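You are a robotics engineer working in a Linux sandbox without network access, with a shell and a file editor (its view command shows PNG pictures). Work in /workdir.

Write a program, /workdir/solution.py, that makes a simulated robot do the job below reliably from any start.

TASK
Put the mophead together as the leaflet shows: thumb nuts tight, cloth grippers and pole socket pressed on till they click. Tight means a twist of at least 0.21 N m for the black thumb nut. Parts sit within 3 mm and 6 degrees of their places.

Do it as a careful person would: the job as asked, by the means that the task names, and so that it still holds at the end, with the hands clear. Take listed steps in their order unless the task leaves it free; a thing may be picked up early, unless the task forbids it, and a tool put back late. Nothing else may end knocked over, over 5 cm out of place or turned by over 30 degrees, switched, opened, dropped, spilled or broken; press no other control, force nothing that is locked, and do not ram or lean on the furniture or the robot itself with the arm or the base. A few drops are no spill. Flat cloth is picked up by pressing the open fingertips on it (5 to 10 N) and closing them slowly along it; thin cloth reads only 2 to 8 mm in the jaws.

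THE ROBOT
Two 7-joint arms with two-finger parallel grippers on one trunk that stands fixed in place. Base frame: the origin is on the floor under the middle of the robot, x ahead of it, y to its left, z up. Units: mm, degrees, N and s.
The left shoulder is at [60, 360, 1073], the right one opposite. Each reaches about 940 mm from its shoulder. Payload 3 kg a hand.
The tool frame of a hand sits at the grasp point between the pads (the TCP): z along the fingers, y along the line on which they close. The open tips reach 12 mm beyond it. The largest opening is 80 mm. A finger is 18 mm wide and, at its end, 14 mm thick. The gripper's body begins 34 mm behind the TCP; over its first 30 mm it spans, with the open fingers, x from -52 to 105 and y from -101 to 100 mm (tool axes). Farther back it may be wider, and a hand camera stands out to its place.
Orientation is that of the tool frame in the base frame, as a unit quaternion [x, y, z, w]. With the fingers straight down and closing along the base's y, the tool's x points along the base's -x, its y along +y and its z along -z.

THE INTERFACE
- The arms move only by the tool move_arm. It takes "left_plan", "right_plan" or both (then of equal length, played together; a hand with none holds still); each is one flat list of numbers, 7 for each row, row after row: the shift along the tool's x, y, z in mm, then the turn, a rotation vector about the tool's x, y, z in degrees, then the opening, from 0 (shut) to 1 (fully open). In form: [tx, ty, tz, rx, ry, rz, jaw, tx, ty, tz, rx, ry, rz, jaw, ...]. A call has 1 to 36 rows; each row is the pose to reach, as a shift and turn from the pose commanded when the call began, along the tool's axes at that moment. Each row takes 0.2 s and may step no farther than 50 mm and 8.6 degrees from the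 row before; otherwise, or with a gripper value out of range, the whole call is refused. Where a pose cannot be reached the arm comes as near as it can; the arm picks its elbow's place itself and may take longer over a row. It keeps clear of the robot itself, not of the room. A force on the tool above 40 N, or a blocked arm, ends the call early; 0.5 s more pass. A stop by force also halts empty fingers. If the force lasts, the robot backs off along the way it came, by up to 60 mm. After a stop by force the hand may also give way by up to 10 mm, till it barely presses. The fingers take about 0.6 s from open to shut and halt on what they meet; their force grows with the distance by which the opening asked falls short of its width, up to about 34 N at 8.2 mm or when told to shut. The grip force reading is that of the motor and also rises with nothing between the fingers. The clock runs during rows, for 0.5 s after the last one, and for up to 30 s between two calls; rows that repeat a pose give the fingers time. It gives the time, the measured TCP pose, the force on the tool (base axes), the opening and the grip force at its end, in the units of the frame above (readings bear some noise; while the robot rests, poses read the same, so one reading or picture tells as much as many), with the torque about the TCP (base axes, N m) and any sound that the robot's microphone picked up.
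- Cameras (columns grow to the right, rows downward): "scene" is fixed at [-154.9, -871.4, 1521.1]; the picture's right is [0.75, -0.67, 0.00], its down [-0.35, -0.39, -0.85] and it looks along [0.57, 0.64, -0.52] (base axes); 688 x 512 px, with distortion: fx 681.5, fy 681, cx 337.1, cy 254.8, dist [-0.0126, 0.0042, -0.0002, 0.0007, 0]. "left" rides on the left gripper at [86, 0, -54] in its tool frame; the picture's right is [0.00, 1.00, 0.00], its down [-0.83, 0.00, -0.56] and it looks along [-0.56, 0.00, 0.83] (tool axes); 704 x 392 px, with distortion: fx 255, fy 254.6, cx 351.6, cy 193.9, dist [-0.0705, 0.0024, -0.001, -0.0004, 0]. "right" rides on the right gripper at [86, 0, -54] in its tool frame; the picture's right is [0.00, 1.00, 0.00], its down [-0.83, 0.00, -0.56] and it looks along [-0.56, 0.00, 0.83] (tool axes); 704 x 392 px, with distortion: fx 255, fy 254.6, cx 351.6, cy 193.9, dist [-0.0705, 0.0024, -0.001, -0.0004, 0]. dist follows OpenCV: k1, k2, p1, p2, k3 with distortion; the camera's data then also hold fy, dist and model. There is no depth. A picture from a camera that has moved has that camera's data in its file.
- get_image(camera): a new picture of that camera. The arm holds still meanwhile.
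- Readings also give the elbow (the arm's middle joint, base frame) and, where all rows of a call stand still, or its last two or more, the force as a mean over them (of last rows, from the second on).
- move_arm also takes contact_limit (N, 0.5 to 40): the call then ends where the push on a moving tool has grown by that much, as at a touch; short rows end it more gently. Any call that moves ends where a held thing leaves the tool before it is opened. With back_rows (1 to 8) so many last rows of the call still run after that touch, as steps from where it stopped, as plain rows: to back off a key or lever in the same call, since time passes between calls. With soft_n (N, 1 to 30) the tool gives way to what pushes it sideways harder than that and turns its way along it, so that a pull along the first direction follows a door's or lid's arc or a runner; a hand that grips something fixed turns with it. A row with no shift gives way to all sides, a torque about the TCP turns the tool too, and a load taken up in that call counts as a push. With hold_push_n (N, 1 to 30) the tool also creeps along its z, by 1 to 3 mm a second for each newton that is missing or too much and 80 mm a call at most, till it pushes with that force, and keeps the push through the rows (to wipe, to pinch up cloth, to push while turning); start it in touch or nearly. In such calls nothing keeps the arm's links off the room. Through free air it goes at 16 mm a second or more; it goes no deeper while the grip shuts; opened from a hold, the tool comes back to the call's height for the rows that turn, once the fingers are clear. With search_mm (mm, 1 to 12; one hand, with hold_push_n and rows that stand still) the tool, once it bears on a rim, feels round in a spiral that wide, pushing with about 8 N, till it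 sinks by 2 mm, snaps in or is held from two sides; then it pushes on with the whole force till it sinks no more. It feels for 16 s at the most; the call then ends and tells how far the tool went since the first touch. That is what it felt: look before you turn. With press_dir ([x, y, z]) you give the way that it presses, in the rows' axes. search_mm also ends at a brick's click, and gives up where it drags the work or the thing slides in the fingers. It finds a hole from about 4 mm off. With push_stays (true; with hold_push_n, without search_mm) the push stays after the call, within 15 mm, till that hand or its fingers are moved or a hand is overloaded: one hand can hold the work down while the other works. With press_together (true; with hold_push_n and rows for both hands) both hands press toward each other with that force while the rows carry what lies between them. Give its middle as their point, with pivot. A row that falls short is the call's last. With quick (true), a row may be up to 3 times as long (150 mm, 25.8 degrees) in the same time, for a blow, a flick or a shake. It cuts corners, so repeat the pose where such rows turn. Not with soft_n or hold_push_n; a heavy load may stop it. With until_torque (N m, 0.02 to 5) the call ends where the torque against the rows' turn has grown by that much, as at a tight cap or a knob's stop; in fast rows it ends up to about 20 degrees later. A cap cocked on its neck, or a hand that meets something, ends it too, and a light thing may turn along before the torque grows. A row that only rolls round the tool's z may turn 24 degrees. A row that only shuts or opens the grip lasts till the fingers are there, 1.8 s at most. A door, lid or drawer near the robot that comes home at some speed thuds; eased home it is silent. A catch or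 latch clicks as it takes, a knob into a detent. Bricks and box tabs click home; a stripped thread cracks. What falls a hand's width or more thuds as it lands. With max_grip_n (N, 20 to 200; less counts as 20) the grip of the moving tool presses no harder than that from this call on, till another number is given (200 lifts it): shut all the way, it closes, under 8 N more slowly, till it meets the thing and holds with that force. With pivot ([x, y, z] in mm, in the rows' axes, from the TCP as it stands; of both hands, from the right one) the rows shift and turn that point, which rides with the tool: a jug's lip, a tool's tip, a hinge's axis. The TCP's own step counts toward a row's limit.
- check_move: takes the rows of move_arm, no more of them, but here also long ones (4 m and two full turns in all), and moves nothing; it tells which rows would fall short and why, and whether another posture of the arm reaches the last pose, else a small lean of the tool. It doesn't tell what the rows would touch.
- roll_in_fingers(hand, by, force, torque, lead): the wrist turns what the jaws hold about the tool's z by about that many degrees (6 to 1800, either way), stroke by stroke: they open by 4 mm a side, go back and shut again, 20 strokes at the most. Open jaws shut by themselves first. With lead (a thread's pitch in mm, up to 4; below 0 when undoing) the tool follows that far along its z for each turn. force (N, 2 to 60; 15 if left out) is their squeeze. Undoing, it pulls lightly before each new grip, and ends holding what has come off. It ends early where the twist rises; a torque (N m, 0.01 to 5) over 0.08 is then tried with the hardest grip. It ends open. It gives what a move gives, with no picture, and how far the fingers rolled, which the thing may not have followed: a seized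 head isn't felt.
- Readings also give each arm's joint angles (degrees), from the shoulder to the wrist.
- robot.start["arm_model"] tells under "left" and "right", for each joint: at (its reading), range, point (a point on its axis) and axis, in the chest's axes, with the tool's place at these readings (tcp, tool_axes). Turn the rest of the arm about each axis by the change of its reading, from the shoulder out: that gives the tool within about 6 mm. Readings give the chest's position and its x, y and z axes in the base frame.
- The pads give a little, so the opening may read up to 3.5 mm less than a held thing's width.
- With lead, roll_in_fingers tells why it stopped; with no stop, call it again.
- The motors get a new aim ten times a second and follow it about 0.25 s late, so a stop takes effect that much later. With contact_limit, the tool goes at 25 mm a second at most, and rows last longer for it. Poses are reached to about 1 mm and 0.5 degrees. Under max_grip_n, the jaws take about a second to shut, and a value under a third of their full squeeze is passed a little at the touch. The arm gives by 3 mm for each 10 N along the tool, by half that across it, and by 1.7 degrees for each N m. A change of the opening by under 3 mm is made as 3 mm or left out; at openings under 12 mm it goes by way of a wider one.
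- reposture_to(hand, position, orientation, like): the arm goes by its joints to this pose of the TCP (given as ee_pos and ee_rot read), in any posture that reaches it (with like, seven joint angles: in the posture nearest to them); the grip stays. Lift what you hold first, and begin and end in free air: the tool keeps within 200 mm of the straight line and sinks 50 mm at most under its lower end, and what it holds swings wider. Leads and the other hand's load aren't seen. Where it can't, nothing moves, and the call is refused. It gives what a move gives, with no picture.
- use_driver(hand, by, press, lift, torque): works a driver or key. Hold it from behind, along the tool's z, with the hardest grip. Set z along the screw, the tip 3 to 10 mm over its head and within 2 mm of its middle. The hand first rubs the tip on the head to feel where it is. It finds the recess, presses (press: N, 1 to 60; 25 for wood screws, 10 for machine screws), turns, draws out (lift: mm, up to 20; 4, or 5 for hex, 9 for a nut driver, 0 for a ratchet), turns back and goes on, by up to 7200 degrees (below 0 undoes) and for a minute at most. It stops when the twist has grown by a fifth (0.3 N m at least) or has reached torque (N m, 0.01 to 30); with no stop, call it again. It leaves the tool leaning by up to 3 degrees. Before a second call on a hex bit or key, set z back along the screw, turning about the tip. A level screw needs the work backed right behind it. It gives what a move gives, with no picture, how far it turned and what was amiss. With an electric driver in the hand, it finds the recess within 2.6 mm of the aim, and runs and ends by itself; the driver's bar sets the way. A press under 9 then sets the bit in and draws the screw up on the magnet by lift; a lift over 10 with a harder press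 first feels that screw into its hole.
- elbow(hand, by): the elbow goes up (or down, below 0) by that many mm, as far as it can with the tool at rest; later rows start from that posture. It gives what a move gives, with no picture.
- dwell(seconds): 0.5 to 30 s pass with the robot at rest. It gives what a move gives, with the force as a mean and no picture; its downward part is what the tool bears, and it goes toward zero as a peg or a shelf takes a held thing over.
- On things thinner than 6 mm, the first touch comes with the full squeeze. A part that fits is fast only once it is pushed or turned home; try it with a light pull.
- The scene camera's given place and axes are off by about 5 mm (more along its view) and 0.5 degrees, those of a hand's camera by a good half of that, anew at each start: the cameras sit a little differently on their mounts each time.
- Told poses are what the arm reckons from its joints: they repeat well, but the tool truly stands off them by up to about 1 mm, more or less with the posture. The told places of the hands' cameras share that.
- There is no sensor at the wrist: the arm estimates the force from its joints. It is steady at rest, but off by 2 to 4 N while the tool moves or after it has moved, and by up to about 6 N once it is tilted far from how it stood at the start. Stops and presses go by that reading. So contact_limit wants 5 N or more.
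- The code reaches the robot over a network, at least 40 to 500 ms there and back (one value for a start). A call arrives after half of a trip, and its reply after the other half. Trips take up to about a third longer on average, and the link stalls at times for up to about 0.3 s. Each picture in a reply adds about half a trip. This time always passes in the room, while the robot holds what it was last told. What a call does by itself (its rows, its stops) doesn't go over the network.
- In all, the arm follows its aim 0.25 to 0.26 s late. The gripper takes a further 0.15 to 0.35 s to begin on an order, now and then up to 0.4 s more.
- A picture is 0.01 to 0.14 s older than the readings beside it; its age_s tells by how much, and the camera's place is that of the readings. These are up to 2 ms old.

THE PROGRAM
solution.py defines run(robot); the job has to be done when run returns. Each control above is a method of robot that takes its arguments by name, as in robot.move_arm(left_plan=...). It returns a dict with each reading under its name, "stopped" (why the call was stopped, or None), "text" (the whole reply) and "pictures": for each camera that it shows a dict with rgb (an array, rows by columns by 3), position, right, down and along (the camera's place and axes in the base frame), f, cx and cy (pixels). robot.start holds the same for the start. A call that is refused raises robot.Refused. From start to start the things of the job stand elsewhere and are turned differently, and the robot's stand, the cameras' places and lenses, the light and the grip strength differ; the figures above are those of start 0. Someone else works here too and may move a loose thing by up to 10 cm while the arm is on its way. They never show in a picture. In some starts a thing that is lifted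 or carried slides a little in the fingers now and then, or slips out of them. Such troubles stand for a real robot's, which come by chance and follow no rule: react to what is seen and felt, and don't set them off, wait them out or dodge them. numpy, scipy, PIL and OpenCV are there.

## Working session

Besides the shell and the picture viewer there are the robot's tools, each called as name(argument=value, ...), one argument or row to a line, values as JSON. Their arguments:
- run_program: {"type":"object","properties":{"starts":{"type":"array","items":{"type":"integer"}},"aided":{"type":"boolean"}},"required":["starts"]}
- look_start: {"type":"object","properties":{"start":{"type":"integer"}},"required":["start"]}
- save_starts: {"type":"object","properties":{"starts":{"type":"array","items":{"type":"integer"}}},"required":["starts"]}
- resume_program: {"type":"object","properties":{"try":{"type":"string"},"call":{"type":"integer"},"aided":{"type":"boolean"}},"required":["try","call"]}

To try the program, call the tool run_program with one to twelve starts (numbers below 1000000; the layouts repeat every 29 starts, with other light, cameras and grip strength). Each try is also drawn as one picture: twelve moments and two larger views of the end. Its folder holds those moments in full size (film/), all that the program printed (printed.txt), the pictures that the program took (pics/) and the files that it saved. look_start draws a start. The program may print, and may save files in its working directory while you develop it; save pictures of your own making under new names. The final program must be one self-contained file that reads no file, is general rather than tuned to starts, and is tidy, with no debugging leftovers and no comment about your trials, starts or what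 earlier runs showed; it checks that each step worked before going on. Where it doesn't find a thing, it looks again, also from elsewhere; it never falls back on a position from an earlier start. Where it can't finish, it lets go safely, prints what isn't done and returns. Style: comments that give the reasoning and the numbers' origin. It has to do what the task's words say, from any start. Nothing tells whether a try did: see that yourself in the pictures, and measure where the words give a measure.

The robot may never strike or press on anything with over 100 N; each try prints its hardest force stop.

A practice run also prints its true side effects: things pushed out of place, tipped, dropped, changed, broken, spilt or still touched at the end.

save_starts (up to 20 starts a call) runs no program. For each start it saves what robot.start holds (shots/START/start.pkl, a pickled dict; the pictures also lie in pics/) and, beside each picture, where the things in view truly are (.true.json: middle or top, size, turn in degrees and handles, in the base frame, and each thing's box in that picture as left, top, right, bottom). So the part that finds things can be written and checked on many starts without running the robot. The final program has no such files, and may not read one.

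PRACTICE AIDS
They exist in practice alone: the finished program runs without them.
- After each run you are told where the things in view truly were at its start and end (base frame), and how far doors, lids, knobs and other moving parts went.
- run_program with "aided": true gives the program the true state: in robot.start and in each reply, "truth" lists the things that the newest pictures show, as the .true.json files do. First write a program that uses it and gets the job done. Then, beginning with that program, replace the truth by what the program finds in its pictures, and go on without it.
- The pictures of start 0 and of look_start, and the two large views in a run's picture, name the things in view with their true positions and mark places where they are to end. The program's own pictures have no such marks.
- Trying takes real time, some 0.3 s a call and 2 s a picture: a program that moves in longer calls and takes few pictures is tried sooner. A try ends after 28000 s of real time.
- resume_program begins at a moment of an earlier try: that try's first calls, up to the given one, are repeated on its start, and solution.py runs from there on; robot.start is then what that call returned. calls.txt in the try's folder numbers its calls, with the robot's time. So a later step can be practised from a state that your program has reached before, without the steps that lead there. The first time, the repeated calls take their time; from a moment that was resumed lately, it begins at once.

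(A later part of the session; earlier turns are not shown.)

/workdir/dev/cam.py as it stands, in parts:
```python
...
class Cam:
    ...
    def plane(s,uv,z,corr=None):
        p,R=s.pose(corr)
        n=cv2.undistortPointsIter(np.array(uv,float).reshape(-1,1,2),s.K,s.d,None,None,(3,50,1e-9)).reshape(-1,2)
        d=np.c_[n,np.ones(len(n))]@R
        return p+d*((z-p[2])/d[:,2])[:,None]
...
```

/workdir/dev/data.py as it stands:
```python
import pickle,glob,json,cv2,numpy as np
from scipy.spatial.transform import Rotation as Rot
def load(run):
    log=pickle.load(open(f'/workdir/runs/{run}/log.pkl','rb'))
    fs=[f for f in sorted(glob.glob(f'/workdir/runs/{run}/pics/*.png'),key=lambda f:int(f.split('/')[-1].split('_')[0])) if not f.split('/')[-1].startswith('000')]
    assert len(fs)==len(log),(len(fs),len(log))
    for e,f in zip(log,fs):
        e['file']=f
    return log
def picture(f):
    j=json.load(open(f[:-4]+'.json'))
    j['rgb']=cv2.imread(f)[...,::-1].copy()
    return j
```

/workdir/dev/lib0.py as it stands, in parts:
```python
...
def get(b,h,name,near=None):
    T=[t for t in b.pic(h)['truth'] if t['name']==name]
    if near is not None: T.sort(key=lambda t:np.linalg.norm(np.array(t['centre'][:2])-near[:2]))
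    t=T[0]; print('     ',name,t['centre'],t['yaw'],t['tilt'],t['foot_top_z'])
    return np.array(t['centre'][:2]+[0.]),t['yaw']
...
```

View /workdir/pics/a.png

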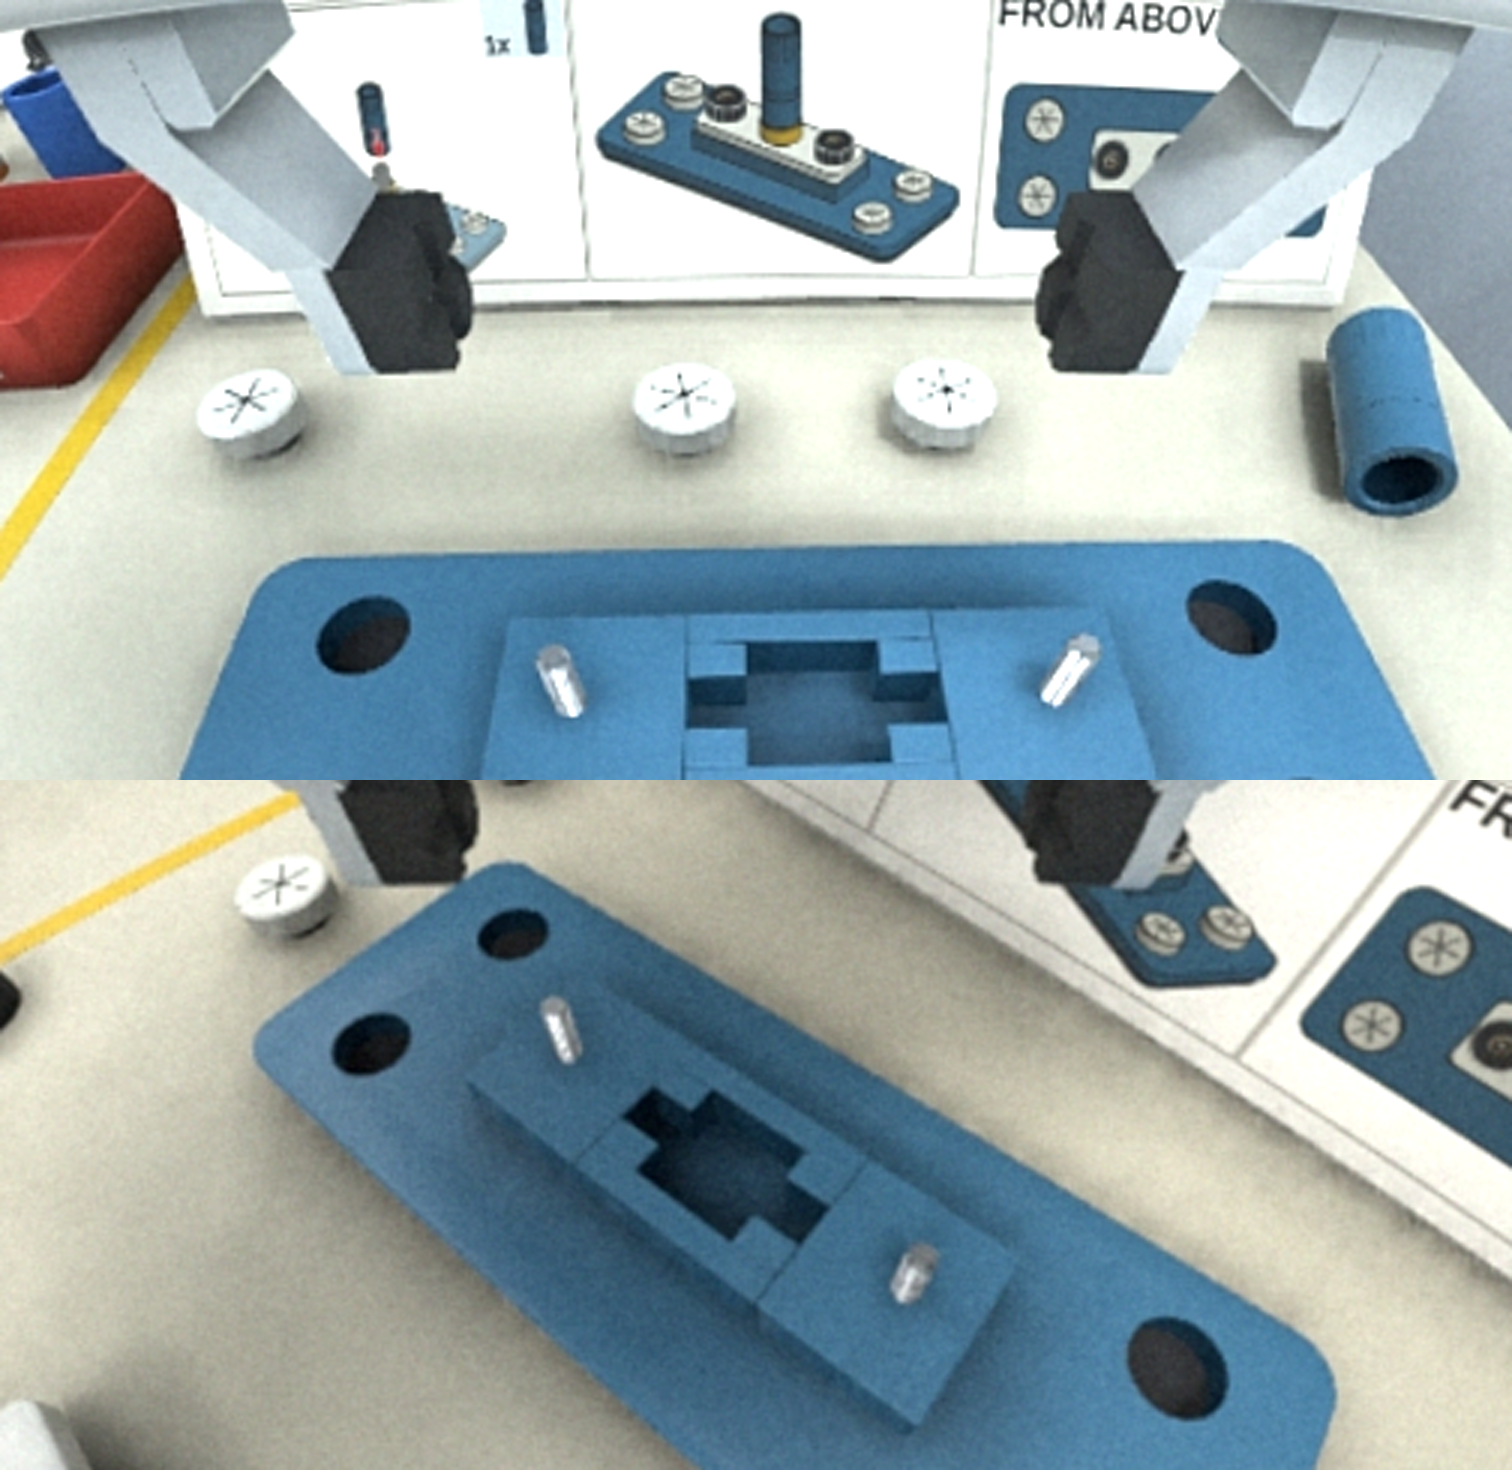

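```bash
mkdir -p /workdir/src; cd /workdir; cat > src/a_geometry.py <<'EOF'
import itertools

import cv2
import numpy as np
from scipy.spatial import ConvexHull
from scipy.spatial.transform import Rotation

BENCH = 740.0  # height of the bench top
UP = np.array([0.0, 0.0, 1.0])
HANDS = ("left", "right")
SIDE = {"left": 1, "right": -1}  # the sign of y on a hand's own side
OTHER = {"left": "right", "right": "left"}


# ---------------------------------------------------------------------------
# Poses: 4 x 4 matrices in mm, angles in degrees
# ---------------------------------------------------------------------------

def spin(vector):
    """The rotation matrix of a rotation vector."""
    return Rotation.from_rotvec(np.array(vector, float), degrees=True).as_matrix()


def spin_of(matrix):
    """The rotation vector of a rotation matrix."""
    return Rotation.from_matrix(matrix).as_rotvec(degrees=True)


def pose(position=(0, 0, 0), rotation=np.eye(3)):
    matrix = np.eye(4)
    matrix[:3, :3], matrix[:3, 3] = rotation, position
    return matrix


def place(matrix, points):
    """Points given in a pose's own axes, as seen from outside."""
    return np.asarray(points, float) @ matrix[:3, :3].T + matrix[:3, 3]


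def shifted(matrix, by):
    return pose(matrix[:3, 3] + by, matrix[:3, :3])


def heading(vector):
    return np.degrees(np.arctan2(vector[1], vector[0]))


def wrap(angle, period=360.0):
    return (angle + period / 2) % period - period / 2


def angle_between(a, b):
    return np.degrees(np.arctan2(np.linalg.norm(np.cross(a, b)), a @ b))


def gap(a, b):
    """The level distance between two points."""
    return float(np.hypot(a[0] - b[0], a[1] - b[1]))


# ---------------------------------------------------------------------------
# Shapes: each thing is a few convex solids. The same shapes tell what a
# picture ought to show and how near the hand comes to a thing.
# ---------------------------------------------------------------------------

# Colours of faces that look up, as multiples of the bench's colour in the same picture.
BLUE, DEEP_BLUE = (0.22, 0.54, 0.80), (0.06, 0.20, 0.32)
WHITE, BLACK, SHADE = (1.25, 1.27, 1.42), (0.24, 0.25, 0.30), (0.12, 0.13, 0.16)
YELLOW, DEEP_YELLOW = (1.15, 0.95, 0.18), (0.40, 0.33, 0.10)
BRASS, STEEL = (0.80, 0.58, 0.18), (0.95, 1.00, 1.15)
PAPER = (1.05, 1.05, 1.10)
UNKNOWN = (np.nan,) * 3  # hides what lies behind it and gives no edges itself


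class Solid:
    """The convex hull of some points, with its faces and edges."""

    def __init__(self, points, colour):
        self.points, self.colour = np.array(points, float), np.array(colour)
        hull = ConvexHull(self.points)
        self.planes, face = np.unique(hull.equations.round(5) + 0.0, axis=0, return_inverse=True)
        face = face.ravel()
        edges = np.array([(*np.delete(corners, k), face[i], face[j])
                          for i, (corners, others) in enumerate(zip(hull.simplices, hull.neighbors))
                          for k, j in enumerate(others) if j > i and face[i] != face[j]])
        self.ends, self.sides = self.points[edges[:, :2]], edges[:, 2:]
        normals = self.planes[self.sides, :3]
        self.sharp = np.sum(normals[:, 0] * normals[:, 1], axis=1) < 0.5  # folds by over 60 degrees
        self.middle = (self.points.min(axis=0) + self.points.max(axis=0)) / 2
        self.radius = np.linalg.norm(self.points - self.middle, axis=1).max()

    def hit(self, eye, rays):
        """The unit rays from eye that meet the solid: their numbers, lengths and the faces' normals."""
        to = self.middle - eye
        near = np.flatnonzero(to @ to - np.maximum(rays @ to, 0) ** 2 < self.radius ** 2)
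        slope = rays[near] @ self.planes[:, :3].T + 1e-12
        length = -(self.planes[:, :3] @ eye + self.planes[:, 3]) / slope
        enters = np.where(slope < 0, length, -np.inf)
        first = enters.max(axis=1)
        met = (first > 0) & (first < np.where(slope > 0, length, np.inf).min(axis=1))
        return near[met], first[met], self.planes[enters[met].argmax(axis=1), :3]

    def seen_edges(self, eye, spacing):
        """Points and directions along the outline and the sharp folds that face the eye."""
        facing = (self.planes[:, :3] @ eye + self.planes[:, 3] > 0)[self.sides]
        ends = self.ends[(facing[:, 0] != facing[:, 1]) | (facing[:, 0] & self.sharp)]
        along = ends[:, 1] - ends[:, 0]
        length = np.linalg.norm(along, axis=1)
        run = np.cumsum(length)
        at = np.arange(spacing / 2, length.sum(), spacing)
        edge = np.searchsorted(run, at)
        way = along[edge] / length[edge, None]
        return ends[edge, 1] - way * (run[edge] - at)[:, None], way

    def distance(self, points):
        """How far points lie outside (a little too short near corners, which errs on the safe side)."""
        return (points @ self.planes[:, :3].T + self.planes[:, 3]).max(axis=-1)


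def slab(half_x, half_y, corner, low, high, colour, at=(0, 0), bevel=(0, 0)):
    """An upright block with rounded corners; bevel takes its lower and upper rim off."""
    layers = [(low, bevel[0]), (low + bevel[0], 0), (high - bevel[1], 0), (high, bevel[1])]
    points = []
    for z, inset in dict.fromkeys(layers):
        for angle in np.radians(np.arange(7.5, 360, 15) if corner else np.arange(45, 360, 90)):
            c, s = np.cos(angle), np.sin(angle)
            points.append((at[0] + np.sign(c) * (half_x - corner) + (corner - inset) * c,
                           at[1] + np.sign(s) * (half_y - corner) + (corner - inset) * s, z))
    return Solid(points, colour)


def drum(radius, low, high, colour, at=(0, 0), bevel=(0, 0)):
    return slab(radius, radius, radius, low, high, colour, at, bevel)


def mouth(radius, z, colour, at=(0, 0), layer=1):
    """A hole or a mark, as a thin coloured disc on a face."""
    return drum(radius, z - 0.03 * layer, z + 0.03 * layer, colour, at)


def box(x, y, z, colour=UNKNOWN):
    return Solid(list(itertools.product(x, y, z)), colour)


# The parts, measured in close pictures. Each has its origin in its middle and z up as it is mounted,
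# except the frame, whose origin lies on the bench. x is the long way of frame, plate and the post's pins.
HOLES = [(u, v) for u in (-103, 103) for v in (-26, 26)]
STUDS = [(-48, 0), (48, 0)]
SHAPES = {
    "frame": [slab(133, 48, 10, 0, 4, SHADE), slab(135, 50, 12, 4, 14, BLUE, bevel=(1, 1)),
              slab(64, 21, 0, 14, 29, BLUE),
              slab(13.6, 13.6, 0, 28, 29.03, DEEP_BLUE), slab(25.7, 5.5, 0, 28, 29.06, DEEP_BLUE),
              *[mouth(10.8, 14, SHADE, at) for at in HOLES],
              *[drum(3, 29, 48, STEEL, at) for at in STUDS]],
    "cloth gripper": [drum(15, -2, 8, WHITE, bevel=(1, 1)), drum(10, -8, -2, WHITE)],
    "post": [slab(13, 13, 1, -28, -15, BLACK, bevel=(0.8, 0.8)), drum(9, -15, 28, BLACK, bevel=(0, 1.5)),
             Solid(drum(4.8, -24.5, 24.5, BLACK).points[:, ::-1] - (0, 0, 21.5), BLACK)],
    "plate": [slab(64, 21, 4, -4, 4, WHITE, bevel=(1, 1)),
              *[mouth(radius, z, (0.4, 0.35, 0.3), at) for z in (-4, 4)
                for radius, at in [(10, (0, 0)), (3.75, STUDS[0]), (3.75, STUDS[1])]]],
    "nut": [drum(14, -6, 6, BLACK, bevel=(1, 1)),
            *[mouth(5, z, BRASS) for z in (-6, 6)], *[mouth(3, z, SHADE, layer=2) for z in (-6, 6)]],
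    "ring": [drum(15, -6, 6, YELLOW, bevel=(0.5, 0.5)), *[mouth(10, z, DEEP_YELLOW) for z in (-6, 6)]],
    "socket": [drum(14, -35, 35, BLUE, bevel=(0.5, 0.5)), mouth(9.3, -35, SHADE), mouth(11, 35, SHADE)],
}

# The gripper's body, the bracket behind it and the camera on its stalk, in the tool's axes: the
# maker's outer measures, with the undersides (34, 45 and 49 mm behind the TCP) found by touch.
PALM = [box((-32, 32), (-101, 101), (-100, -34)), box((-52, -30), (-35, 35), (-110, -45))]
CAMERA_BODY = [box((62, 106), (-20, 20), (-90, -48)), box((30, 64), (-12, 12), (-110, -62))]


def fingers(opening):
    """Two pads with the links that lead outward and back from them."""
    solids = []
    for side in (-1, 1):
        y = side * (opening / 2 + np.array([-0.5, 14.5, 6, 14, 30]))
        solids.append(box((-9.5, 9.5), y[:2], (-10, 12.3)))
        solids.append(Solid([(x, *yz) for x in (-10.5, 10.5) for yz in
                             [(y[2], -8), (y[1], -4), (y[4], -22), (y[4], -36), (y[3], -36)]], UNKNOWN))
    return solids


class Thing:
    """A shape at a pose."""

    def __init__(self, kind, at, solids=None):
        self.kind, self.at = kind, at
        self.solids = SHAPES[kind] if solids is None else solids

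    @property
    def middle(self):
        return self.at[:3, 3]

    @property
    def axis(self):
        return self.at[:3, 2]

    @property
    def yaw(self):
        return heading(self.at[:3, 0])

    def corners(self):
        return place(self.at, np.concatenate([solid.points for solid in self.solids]))

    def distance(self, points):
        own = place(np.linalg.inv(self.at), points)
        return np.min([solid.distance(own) for solid in self.solids], axis=0)
EOF
cat > src/b_vision.py <<'EOF'


# ---------------------------------------------------------------------------
# Seeing: a shape is drawn into a picture and its pose is fitted to the edges there
# ---------------------------------------------------------------------------

def told_pose(picture):
    """A camera's pose as the robot tells it; its axes are the picture's right, down and along."""
    axes = np.array([picture["right"], picture["down"], picture["along"]], float).T
    return pose(picture["position"], Rotation.from_matrix(axes).as_matrix())


class Camera:
    """A hand's camera: where it is said to sit on the tool, and how far it truly sits off that."""

    def __init__(self, picture, tool):
        self.seat = np.linalg.inv(tool) @ told_pose(picture)
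        self.error = np.eye(4)


class View:
    """One picture of a hand's camera, with its colours taken relative to the bench's."""

    def __init__(self, picture, camera, opening, held=()):
        self.camera, self.told = camera, told_pose(picture)
        self.tool = self.told @ np.linalg.inv(camera.seat)
        self.hand = Thing("hand", self.tool, PALM[:1] + fingers(opening))
        self.lens = np.array([[picture["f"], 0, picture["cx"]],
                              [0, picture.get("fy", picture["f"]), picture["cy"]], [0, 0, 1]], float)
        self.dist = np.array(picture.get("dist", np.zeros(5)), float)
        rgb = cv2.GaussianBlur(np.asarray(picture["rgb"], np.float32), (0, 0), 0.8)  # against the grain
        self.size = np.array(rgb.shape[1::-1])
        self.rgb = rgb / self.bench_colour(rgb, [Thing(kind, self.tool @ at) for kind, at in held])

    @property
    def at(self):
        return self.told @ self.camera.error

    @property
    def eye(self):
        return self.at[:3, 3]

    def bench_colour(self, rgb, held):
        """The bench is the largest bright area in front of the robot; the exposure follows the view."""
        pixels = np.mgrid[4:self.size[0]:8, 4:self.size[1]:8].reshape(2, -1).T
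        rays = self.rays(pixels)
        spots = self.onto(rays, BENCH)
        free = self.draw(rays, held)[1] < 0
        ahead = free & (rays[:, 2] < 0) & (np.abs(spots[:, 0] - 520) < 220) & (np.abs(spots[:, 1] - 50) < 330)
        chosen = pixels[ahead if ahead.sum() > 150 else free]
        colours = rgb[chosen[:, 1], chosen[:, 0]]
        light = colours[:, :2].sum(axis=1)
        return np.median(colours[light > 0.75 * np.percentile(light, 85)], axis=0)

    def project(self, points, at=None):
        """The pixels of points; those behind the camera or far out of its field land off the picture."""
        q = place(np.linalg.inv(self.at if at is None else at), points)
        depth = np.maximum(q[..., 2], np.hypot(q[..., 0], q[..., 1]) / 2.2 + 1e-6)
        x, y = q[..., 0] / depth, q[..., 1] / depth
        k1, k2, p1, p2, k3 = self.dist
        r = x * x + y * y
        scale = 1 + r * (k1 + r * (k2 + r * k3))
        bent = np.stack([x * scale + 2 * p1 * x * y + p2 * (r + 2 * x * x),
                         y * scale + 2 * p2 * x * y + p1 * (r + 2 * y * y)], axis=-1)
        return bent * np.diag(self.lens)[:2] + self.lens[:2, 2]

    def rays(self, pixels):
        flat = cv2.undistortPointsIter(np.array(pixels, float).reshape(-1, 1, 2), self.lens, self.dist,
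                                       None, None, (cv2.TERM_CRITERIA_COUNT, 20, 0)).reshape(-1, 2)
        rays = np.c_[flat, np.ones(len(flat))] @ self.at[:3, :3].T
        return rays / np.linalg.norm(rays, axis=1, keepdims=True)

    def onto(self, rays, height):
        """Where rays meet a level plane."""
        return self.eye + rays * ((height - self.eye[2]) / np.minimum(rays[:, 2:], -1e-3))

    def inside(self, pixels, margin=3):
        return np.all((pixels >= margin) & (pixels <= self.size - 1 - margin), axis=-1)

    def read(self, pixels, image=None):
        """The colours at pixels, which may lie between whole ones."""
        image = self.rgb if image is None else image
        at = np.clip(pixels, 0, self.size - 1.001)
        x, y = at[..., 0].astype(int), at[..., 1].astype(int)
        a, b = at[..., :1] - x[..., None], at[..., 1:] - y[..., None]
        return ((image[y, x] * (1 - a) + image[y, x + 1] * a) * (1 - b)
                + (image[y + 1, x] * (1 - a) + image[y + 1, x + 1] * a) * b)

    def draw(self, rays, things):
        """The colour that each ray ought to show, and the number of the solid it meets (-1: the bench)."""
        colours, solid_met = np.ones((len(rays), 3)), np.full(len(rays), -1)
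        nearest, number = np.full(len(rays), np.inf), 0
        for thing in [*things, self.hand]:
            eye, own_rays = place(np.linalg.inv(thing.at), self.eye), rays @ thing.at[:3, :3]
            for solid in thing.solids:
                met, length, normals = solid.hit(eye, own_rays)
                front = length < nearest[met]
                met = met[front]
                light = 0.65 + 0.35 * np.clip(normals[front] @ thing.at[2, :3], 0, 1)  # lit from above
                colours[met], solid_met[met], nearest[met] = light[:, None] * solid.colour, number, length[front]
                number += 1
        return colours, solid_met


class Edges:
    """The edges that a thing ought to show in a view, each with the step in colour across it."""

    def __init__(self, view, thing, others):
        eye = place(np.linalg.inv(thing.at), view.eye)
        spacing = 2.5 * np.linalg.norm(eye) / view.lens[0, 0]  # a point every 2.5 px
        pieces = [solid.seen_edges(eye, spacing) for solid in thing.solids]
        owner = np.concatenate([np.full(len(piece[0]), i) for i, piece in enumerate(pieces)])
        points, ways = (np.concatenate(column) for column in zip(*pieces))
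        pixels = view.project(place(thing.at, points))
        along = view.project(place(thing.at, points + 0.1 * ways)) - pixels
        across = along[:, ::-1] * (1, -1) / (np.linalg.norm(along, axis=1, keepdims=True) + 1e-9)
        # Two pixels to either side: nearer edges than that run together in the blur.
        colours, solid = view.draw(view.rays(np.r_[pixels - 2 * across, pixels + 2 * across]), [thing, *others])
        before, after = np.split(colours, 2)
        step = np.nan_to_num(after - before)
        contrast = np.linalg.norm(step, axis=1)
        keep = (solid.reshape(2, -1) == owner).any(axis=0) & (contrast > 0.25) & view.inside(pixels, 5)
        self.view, self.points, self.pixels, self.across = view, points[keep], pixels[keep], across[keep]
        self.owner = owner[keep]
        self.step = step[keep] / contrast[keep, None] ** 2
        self.trust = np.minimum(contrast[keep] / 0.7, 1)

    def strength(self, pixels, pick=slice(None)):
        """How much of its expected step each edge shows at pixels (one row of them to an edge)."""
        across = self.across[pick, None]
        change = self.view.read(pixels + across) - self.view.read(pixels - across)
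        return np.sum(change * self.step[pick, None], axis=-1) / 0.5  # 2 px hold half of a blurred step

    def best_shift(self, radius):
        """The shift in the picture, within so many pixels, at which most edges are met; and their share."""
        pick = slice(None, None, len(self.points) // 90 + 1)
        shifts = np.mgrid[-radius:radius + 0.1:1.5, -radius:radius + 0.1:1.5].reshape(2, -1).T
        met = np.clip(self.strength(self.pixels[pick, None] + shifts, pick), -0.3, 0.6).mean(axis=0) / 0.6
        return shifts[met.argmax()], met.max()

    def match(self, reach, shift=0.0):
        """Looks across each edge for its step: the pixels where it lies, and a weight (0: not found)."""
        offsets = np.arange(-reach - 0.5, reach + 0.6, 0.5)
        start = self.pixels + shift
        profile = self.strength(start[:, None] + offsets[:, None] * self.across[:, None])
        left, middle, right = profile[:, :-2], profile[:, 1:-1], profile[:, 2:]
        peak = (middle >= left) & (middle > right) & (middle > 0.25)
        merit = np.where(peak, np.minimum(middle, 1) * (1 - 0.5 * (offsets[1:-1] / reach) ** 2), 0)
        best = np.arange(len(start)), merit.argmax(axis=1)
        bend = np.minimum(left[best] - 2 * middle[best] + right[best], -1e-6)
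        offset = offsets[1:-1][best[1]] + np.clip(0.25 * (left[best] - right[best]) / bend, -0.25, 0.25)
        weight = np.where(peak[best], np.minimum(middle[best], 1) * self.trust, 0)
        return start + offset[:, None] * self.across, weight


def fit(views, thing, others, play, axes=np.eye(3), search=0, calibrate=False):
    """Moves a thing to where its edges are seen. Gives the share of its edges found, and their number.

    play is how far the thing may lie from its present pose: mm along and degrees about the given axes.
    With calibrate, the mounting error of the views' camera is found too (a few mm, under half a degree).
    """
    camera, start, start_error = views[0].camera, thing.at, views[0].camera.error
    spread = np.r_[play, [3, 3, 3, 0.3, 0.3, 0.3] if calibrate else np.zeros(6)]
    free = np.flatnonzero(spread)

    def poses(units):
        change = np.zeros(12)
        change[free] = units * spread[free]
        return (pose(start[:3, 3] + axes @ change[:3], spin(axes @ change[3:6]) @ start[:3, :3]),
                start_error @ pose(change[6:9], spin(change[9:])))

    def misses(units):
        at, error = poses(units)
        return np.concatenate([np.sum((e.view.project(place(at, e.points), e.view.told @ error) - pixels)
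                                      * e.across, axis=1) for e, (pixels, _) in zip(edges, found)])

    units = np.zeros(len(free))
    for stage, reach in enumerate((4, 3, 2, 1.5)):
        edges = [e for e in (Edges(view, thing, others) for view in views) if len(e.points) >= 8]
        if not edges:
            return 0.0, 0
        found = [e.match(reach, e.best_shift(search)[0] if search and stage == 0 else 0.0) for e in edges]
        weight = np.concatenate([w for _, w in found])
        for turn in range(4):
            miss = misses(units)
            slopes = np.array([misses(units + 1e-3 * unit) - miss for unit in np.eye(len(free))]) / 1e-3
            # Edges are good to about 0.3 px, but neighbours err alike, so each counts as 1 px.
            firm = weight if stage == turn == 0 else weight / (1 + (miss * 3 / reach) ** 2)
            if len(free):
                units = units - np.linalg.solve((slopes * firm) @ slopes.T + np.eye(len(free)),
                                                (slopes * firm) @ miss + units)
        thing.at, camera.error = poses(units)
    trust = np.concatenate([e.trust for e in edges])
    return float(trust[(weight > 0) & (np.abs(misses(units)) < 1.2)].sum() / trust.sum()), len(trust)
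EOF
cat > dev/t.py <<'EOF'
import sys,glob,time
sys.path.insert(0,'/workdir/dev')
from data import *
for _f in sorted(glob.glob('/workdir/src/[a-e]_*.py')): exec(compile(open(_f).read(),_f,'exec'))
np.set_printoptions(precision=2,suppress=True,linewidth=200)
NAMES={'mop frame':'frame','swivel post':'post','keeper plate':'plate','yellow marker ring':'ring','pole socket':'socket','black thumb nut':'nut','cloth gripper':'cloth gripper'}
def true_thing(t):
    k=NAMES[t['name']];c=np.array(t['centre'],float);R=spin(UP*t['yaw'])
    if k=='frame': c[2]=740
    if k=='socket' and t['tilt']>45: R=R@spin([0,90,0])
    return Thing(k,pose(c,R))
def cameras(s):
    d=pickle.load(open(f'/workdir/shots/{s%29}/start.pkl','rb'))
    return {h:Camera(d['pictures'][h],pose(d[h+'_ee_pos'],Rotation.from_quat(d[h+'_ee_rot']).as_matrix())) for h in HANDS}
def dataset(run,s):
    L=load(run);C=cameras(s);T={}
    for e in L:
        e['view']=View(picture(e['file']),C[e['hand']],e['width'])
        for t in e['truth']: T[(t['name'],tuple(t['centre']))]=t
    return L,C,[true_thing(t) for t in T.values() if t['name'] in NAMES],list(T.values())
def overlay(view,things,others=(),scale=3,crop=None,hand=False):
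    im=np.clip(view.rgb[...,::-1]*170,0,255).astype(np.uint8)
    im=cv2.resize(im,None,fx=scale,fy=scale,interpolation=cv2.INTER_CUBIC)
    P=[]
    for t in things:
        e=Edges(view,t,[o for o in [*things,*others] if o is not t])
        if not len(e.points): continue
        q,w=e.match(1.5);P.append(e.pixels)
        for p,ww in zip(e.pixels,w): cv2.circle(im,tuple(int(round(x)) for x in (p+.5)*scale-.5),1,(0,255,0) if ww>0 else (0,0,255),-1)
    if hand:
        eye=place(np.linalg.inv(view.tool),view.eye)
        for so in view.hand.solids:
            for p in view.project(place(view.tool,so.seen_edges(eye,1.)[0])): cv2.circle(im,tuple(int(round(x)) for x in (p+.5)*scale-.5),1,(255,0,255),-1)
    if crop=='auto' and P:
        P=np.concatenate(P);c=((P.min(0)+P.max(0))/2).astype(int);h=60
        c=np.clip(c,h,view.size-h);crop=(c[0]-h,c[1]-h,c[0]+h,c[1]+h)
    if crop is not None and crop!='auto': im=im[crop[1]*scale:crop[3]*scale,crop[0]*scale:crop[2]*scale]
    return np.ascontiguousarray(im[::-1,::-1])
def sheet(ims,cols,out='/workdir/pics/a.png'):
    H=max(i.shape[0] for i in ims);W=max(i.shape[1] for i in ims)
    ims=[cv2.copyMakeBorder(i,0,H-i.shape[0],0,W-i.shape[1],0) for i in ims]
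    while len(ims)%cols: ims.append(np.zeros_like(ims[0]))
    cv2.imwrite(out,np.vstack([np.hstack(ims[i:i+cols]) for i in range(0,len(ims),cols)]))
EOF
cat > dev/t1.py <<'EOF'
exec(open('/workdir/dev/t.py').read())
for s in range(1,13):
    L,C,TT,_=dataset(f'016_start{s}',s)
    F=[t for t in TT if t.kind=='frame'][0];F0=F.at.copy()
    for h in HANDS:
        V=[e['view'] for e in L if e['tag']=='calib' and e['hand']==h]
        F.at=F0.copy();t0=time.time()
        r=fit(V,F,[t for t in TT if t is not F],[10,10,0,0,0,5],search=15,calibrate=True)
        print(s,h,np.round(r,2),F.middle-F0[:3,3],round(wrap(F.yaw-heading(F0[:3,0])),2),C[h].error[:3,3],spin_of(C[h].error[:3,:3]),round(time.time()-t0,1))
        if s==7 and h=='left': sheet([overlay(V[3],[F],scale=2,hand=True),overlay(V[1],[F],scale=2,hand=True)],1)
EOF
python3 dev/t1.py
```

```text
1 left [   0.83 3425.  ] [0.18 0.28 0.  ] 0.11 [-1.07 -2.78  1.88] [-0.19  0.25 -0.29] 0.3
1 right [   0.81 3423.  ] [-1.16 -0.72  0.  ] -0.56 [-0.07 -4.61 -0.56] [-0.17 -0.13  0.19] 0.3
2 left [   0.91 3329.  ] [0.45 0.62 0.  ] -0.13 [-2.02  0.34 -3.11] [0.21 0.29 0.02] 0.2
2 right [   0.86 3396.  ] [-0.43  0.99  0.  ] -0.25 [-2.43  2.34  2.17] [-0.    0.16 -0.02] 0.2
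3 left [   0.88 3418.  ] [0.46 1.03 0.  ] 0.44 [ 2.49 -3.71  0.86] [-0.32  0.29  0.12] 0.2
3 right [   0.86 3393.  ] [-0.02 -0.29  0.  ] 0.13 [ 1.57  0.3  -0.79] [ 0.07  0.18 -0.08] 0.2
4 left [   0.88 3397.  ] [-0.39 -0.35  0.  ] 0.29 [ 0.36 -0.65  1.65] [-0.12 -0.08  0.11] 0.2
4 right [   0.87 3282.  ] [ 0.02 -0.18  0.  ] 0.06 [-0.45  3.51 -4.46] [ 0.21 -0.16  0.06] 0.2
5 left [   0.92 3306.  ] [0.18 0.3  0.  ] -0.58 [ 1.23 -0.25 -4.57] [ 0.21  0.27 -0.01] 0.2
5 right [   0.84 3422.  ] [-0.59  0.56  0.  ] -0.31 [ 1.28 -1.54  1.42] [ 0.02  0.21 -0.05] 0.2
6 left [   0.93 2637.  ] [-0.86  0.58  0.  ] -0.41 [ 1.26 -1.75 -4.38] [-0.44 -0.02  0.13] 0.2
6 right [   0.85 3324.  ] [-0.17 -0.24  0.  ] -0.11 [-0.82 -1.33 -5.72] [-0.36  0.05  0.23] 0.2
7 left [   0.91 3295.  ] [0.39 0.38 0.  ] -0.11 [-1.15 -0.84  0.76] [-0.02  0.31 -0.15] 0.2
7 right [   0.86 3384.  ] [0.06 0.69 0.  ] -0.14 [-1.64 -1.02  0.44] [-0.06  0.27 -0.02] 0.3
8 left [   0.9 3242. ] [-0.44 -0.58  0.  ] -0.29 [-5.4  -2.85 -3.68] [ 0.03  0.14 -0.02] 0.2
8 right [   0.89 3309.  ] [ 1.1  -0.32  0.  ] 0.13 [-1.67 -0.71 -3.89] [-0.    0.39 -0.14] 0.2
9 left [   0.88 3386.  ] [-0.42 -0.23  0.  ] -0.36 [0.42 0.46 1.55] [ 0.05 -0.02  0.09] 0.2
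9 right [   0.78 3419.  ] [-0.5   1.26  0.  ] -0.7 [ 0.22 -0.84  1.47] [-0.17 -0.23  0.04] 0.2
10 left [   0.88 3354.  ] [-0.15 -0.03  0.  ] 0.09 [1.52 1.8  1.86] [-0.39 -0.12 -0.19] 0.2
10 right [   0.87 3364.  ] [ 0.24 -0.42  0.  ] -0.13 [ 0.15  1.33 -0.81] [-0.13  0.05  0.24] 0.2
11 left [   0.87 3504.  ] [ 0.41 -0.15  0.  ] 0.14 [ 1.44 -0.61  8.68] [-0.04 -0.01 -0.24] 0.3
11 right [   0.89 3385.  ] [ 0.93 -0.26  0.  ] 0.32 [-0.86  1.12  0.4 ] [0.12 0.09 0.01] 0.3
12 left [   0.87 3510.  ] [-1.01  0.33  0.  ] -0.08 [ 0.55 -0.92 10.41] [-0.03  0.59 -0.01] 0.3
12 right [   0.87 3313.  ] [-0.52 -0.71  0.  ] -0.3 [1.7  2.04 1.31] [-0.07  0.03  0.03] 0.2
```

View /workdir/pics/a.png

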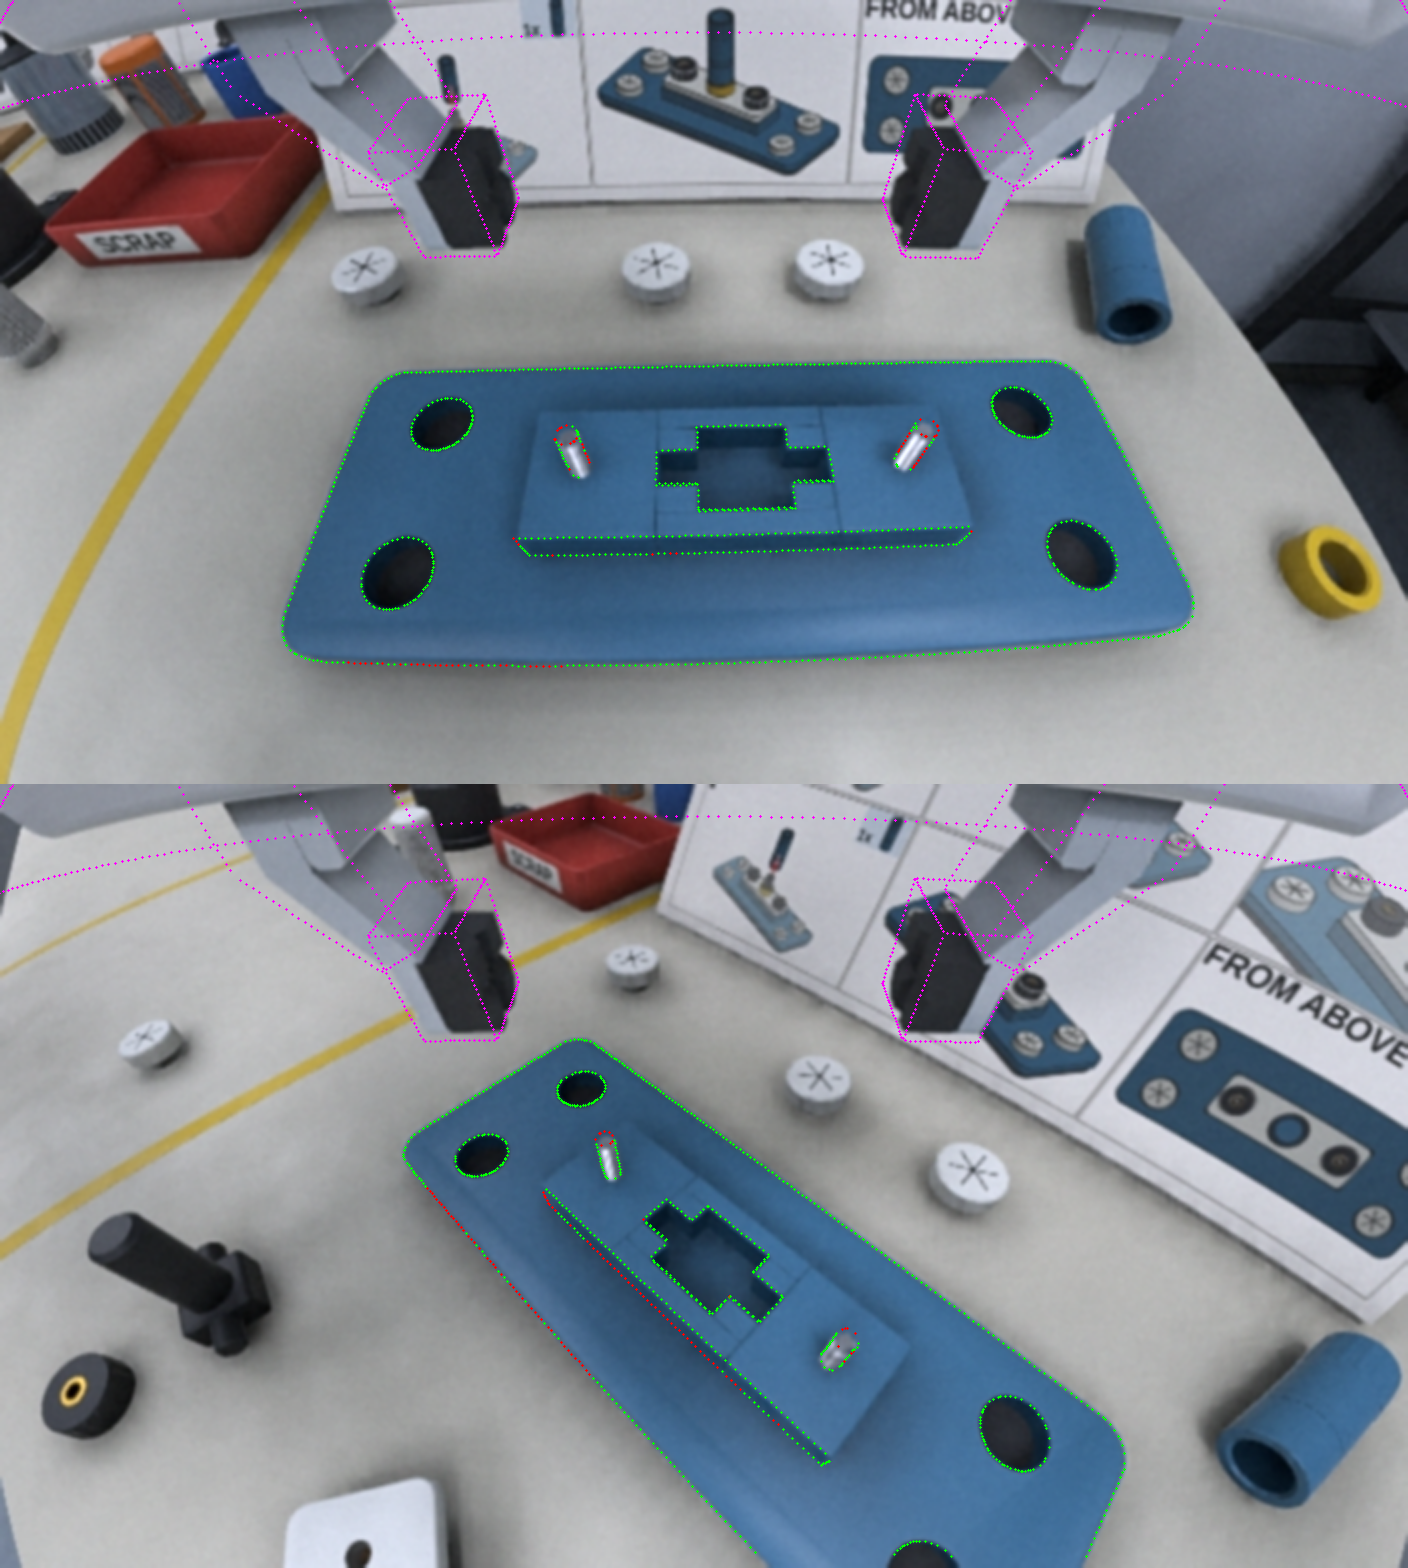

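```bash
cd /workdir; sed -i 's/\[3, 3, 3, 0.3, 0.3, 0.3\]/[3, 3, 5, 0.3, 0.3, 0.3]/' src/b_vision.py; cat > dev/dims.py <<'EOF'
exec(open('/workdir/dev/t.py').read())
def cost(views,t,others):
    c=0;n=0
    for v in views:
        e=Edges(v,t,others)
        if len(e.points)<8: continue
        q,w=e.match(2);m=np.sum((q-e.pixels)*e.across,1)
        c+=np.sum(w*np.log1p((m/.4)**2));n+=w.sum()
    return c,n
def descend(P,total,steps,sweeps=3):
    best=total(P);print('start',round(best,4),flush=True)
    for sw in range(sweeps):
        for k in P:
            d=steps.get(k,.3)
            a=total({**P,k:max(P[k]-d,0.01) if P[k]>=0 else P[k]-d});b=total({**P,k:P[k]+d})
            cur=a+b-2*best
            x=np.clip((a-b)/(2*cur),-2,2) if cur>0 else (1 if b<a else -1)
            Q={**P,k:round(float(max(P[k]+x*d,0.01) if P[k]>=0 else P[k]+x*d),2)};c=total(Q)
            if c<best: P,best=Q,c
        print(sw,round(best,4),P,flush=True)
    return P
EOF
cat > dev/d1.py <<'EOF'
exec(open('/workdir/dev/dims.py').read())
D=[]
for s in range(1,13):
    L,C,TT,_=dataset(f'016_start{s}',s)
    F=[t for t in TT if t.kind=='frame'][0]
    h=HANDS[s%2]
    V=[e['view'] for e in L if e['tag']=='calib' and e['hand']==h]
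    fit(V,F,[],[10,10,0,0,0,5],search=15,calibrate=True)
    D.append((V,F))
def shape(p):
    return [slab(p['px'],p['px']-85,10,0,p['lo'],SHADE), slab(p['hx'],p['hy'],p['cr'],p['lo'],p['top'],BLUE,bevel=(p['b0'],p['b1'])),
      slab(p['bx'],p['by'],0,p['top'],p['boss'],BLUE),slab(p['pk'],p['pk'],0,p['boss']-1,p['boss']+.03,DEEP_BLUE),slab(p['sx'],p['sy'],0,p['boss']-1,p['boss']+.06,DEEP_BLUE),
      *[mouth(p['hr'],p['top'],SHADE,(u*p['hu'],v*p['hv'])) for u in(-1,1) for v in(-1,1)],*[drum(3,p['boss'],48,UNKNOWN,at) for at in STUDS]]
def total(p):
    S=shape(p);c=n=0
    for V,F in D:
        F.solids=S;fit(V,F,[],[10,10,0,0,0,5],calibrate=True);a,b=cost(V,F,[]);c+=a;n+=b
    return c/n
P=dict(hx=135,hy=50,top=14,boss=29,hr=10.8,hu=103,hv=26,cr=12,lo=4,b0=1,b1=1,px=133,bx=64,by=21,pk=13.6,sx=25.7,sy=5.5)
descend(P,total,dict(lo=1,b0=.7,b1=.5,px=1,cr=1,bx=.5,by=.5),3)
EOF
timeout 570 python3 dev/d1.py
```

```text
start 0.6619
0 0.358 {'hx': 135.46, 'hy': 50.36, 'top': 14.6, 'boss': 28.4, 'hr': 10.76, 'hu': 103.08, 'hv': 26, 'cr': 13.02, 'lo': 5.0, 'b0': 1.7, 'b1': 0.81, 'px': 132.0, 'bx': 63.84, 'by': 21.05, 'pk': 13.55, 'sx': 25.6, 'sy': 5.49}
1 0.345 {'hx': 135.46, 'hy': 50.29, 'top': 14.77, 'boss': 28.41, 'hr': 10.77, 'hu': 103.08, 'hv': 26.02, 'cr': 13.02, 'lo': 6.22, 'b0': 1.55, 'b1': 0.8, 'px': 133.0, 'bx': 63.74, 'by': 21.04, 'pk': 13.55, 'sx': 25.6, 'sy': 5.49}
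2 0.3433 {'hx': 135.42, 'hy': 50.29, 'top': 14.77, 'boss': 28.44, 'hr': 10.77, 'hu': 103.08, 'hv': 26.02, 'cr': 12.95, 'lo': 6.22, 'b0': 1.55, 'b1': 0.78, 'px': 134.0, 'bx': 63.73, 'by': 21.04, 'pk': 13.55, 'sx': 25.6, 'sy': 5.49}
```

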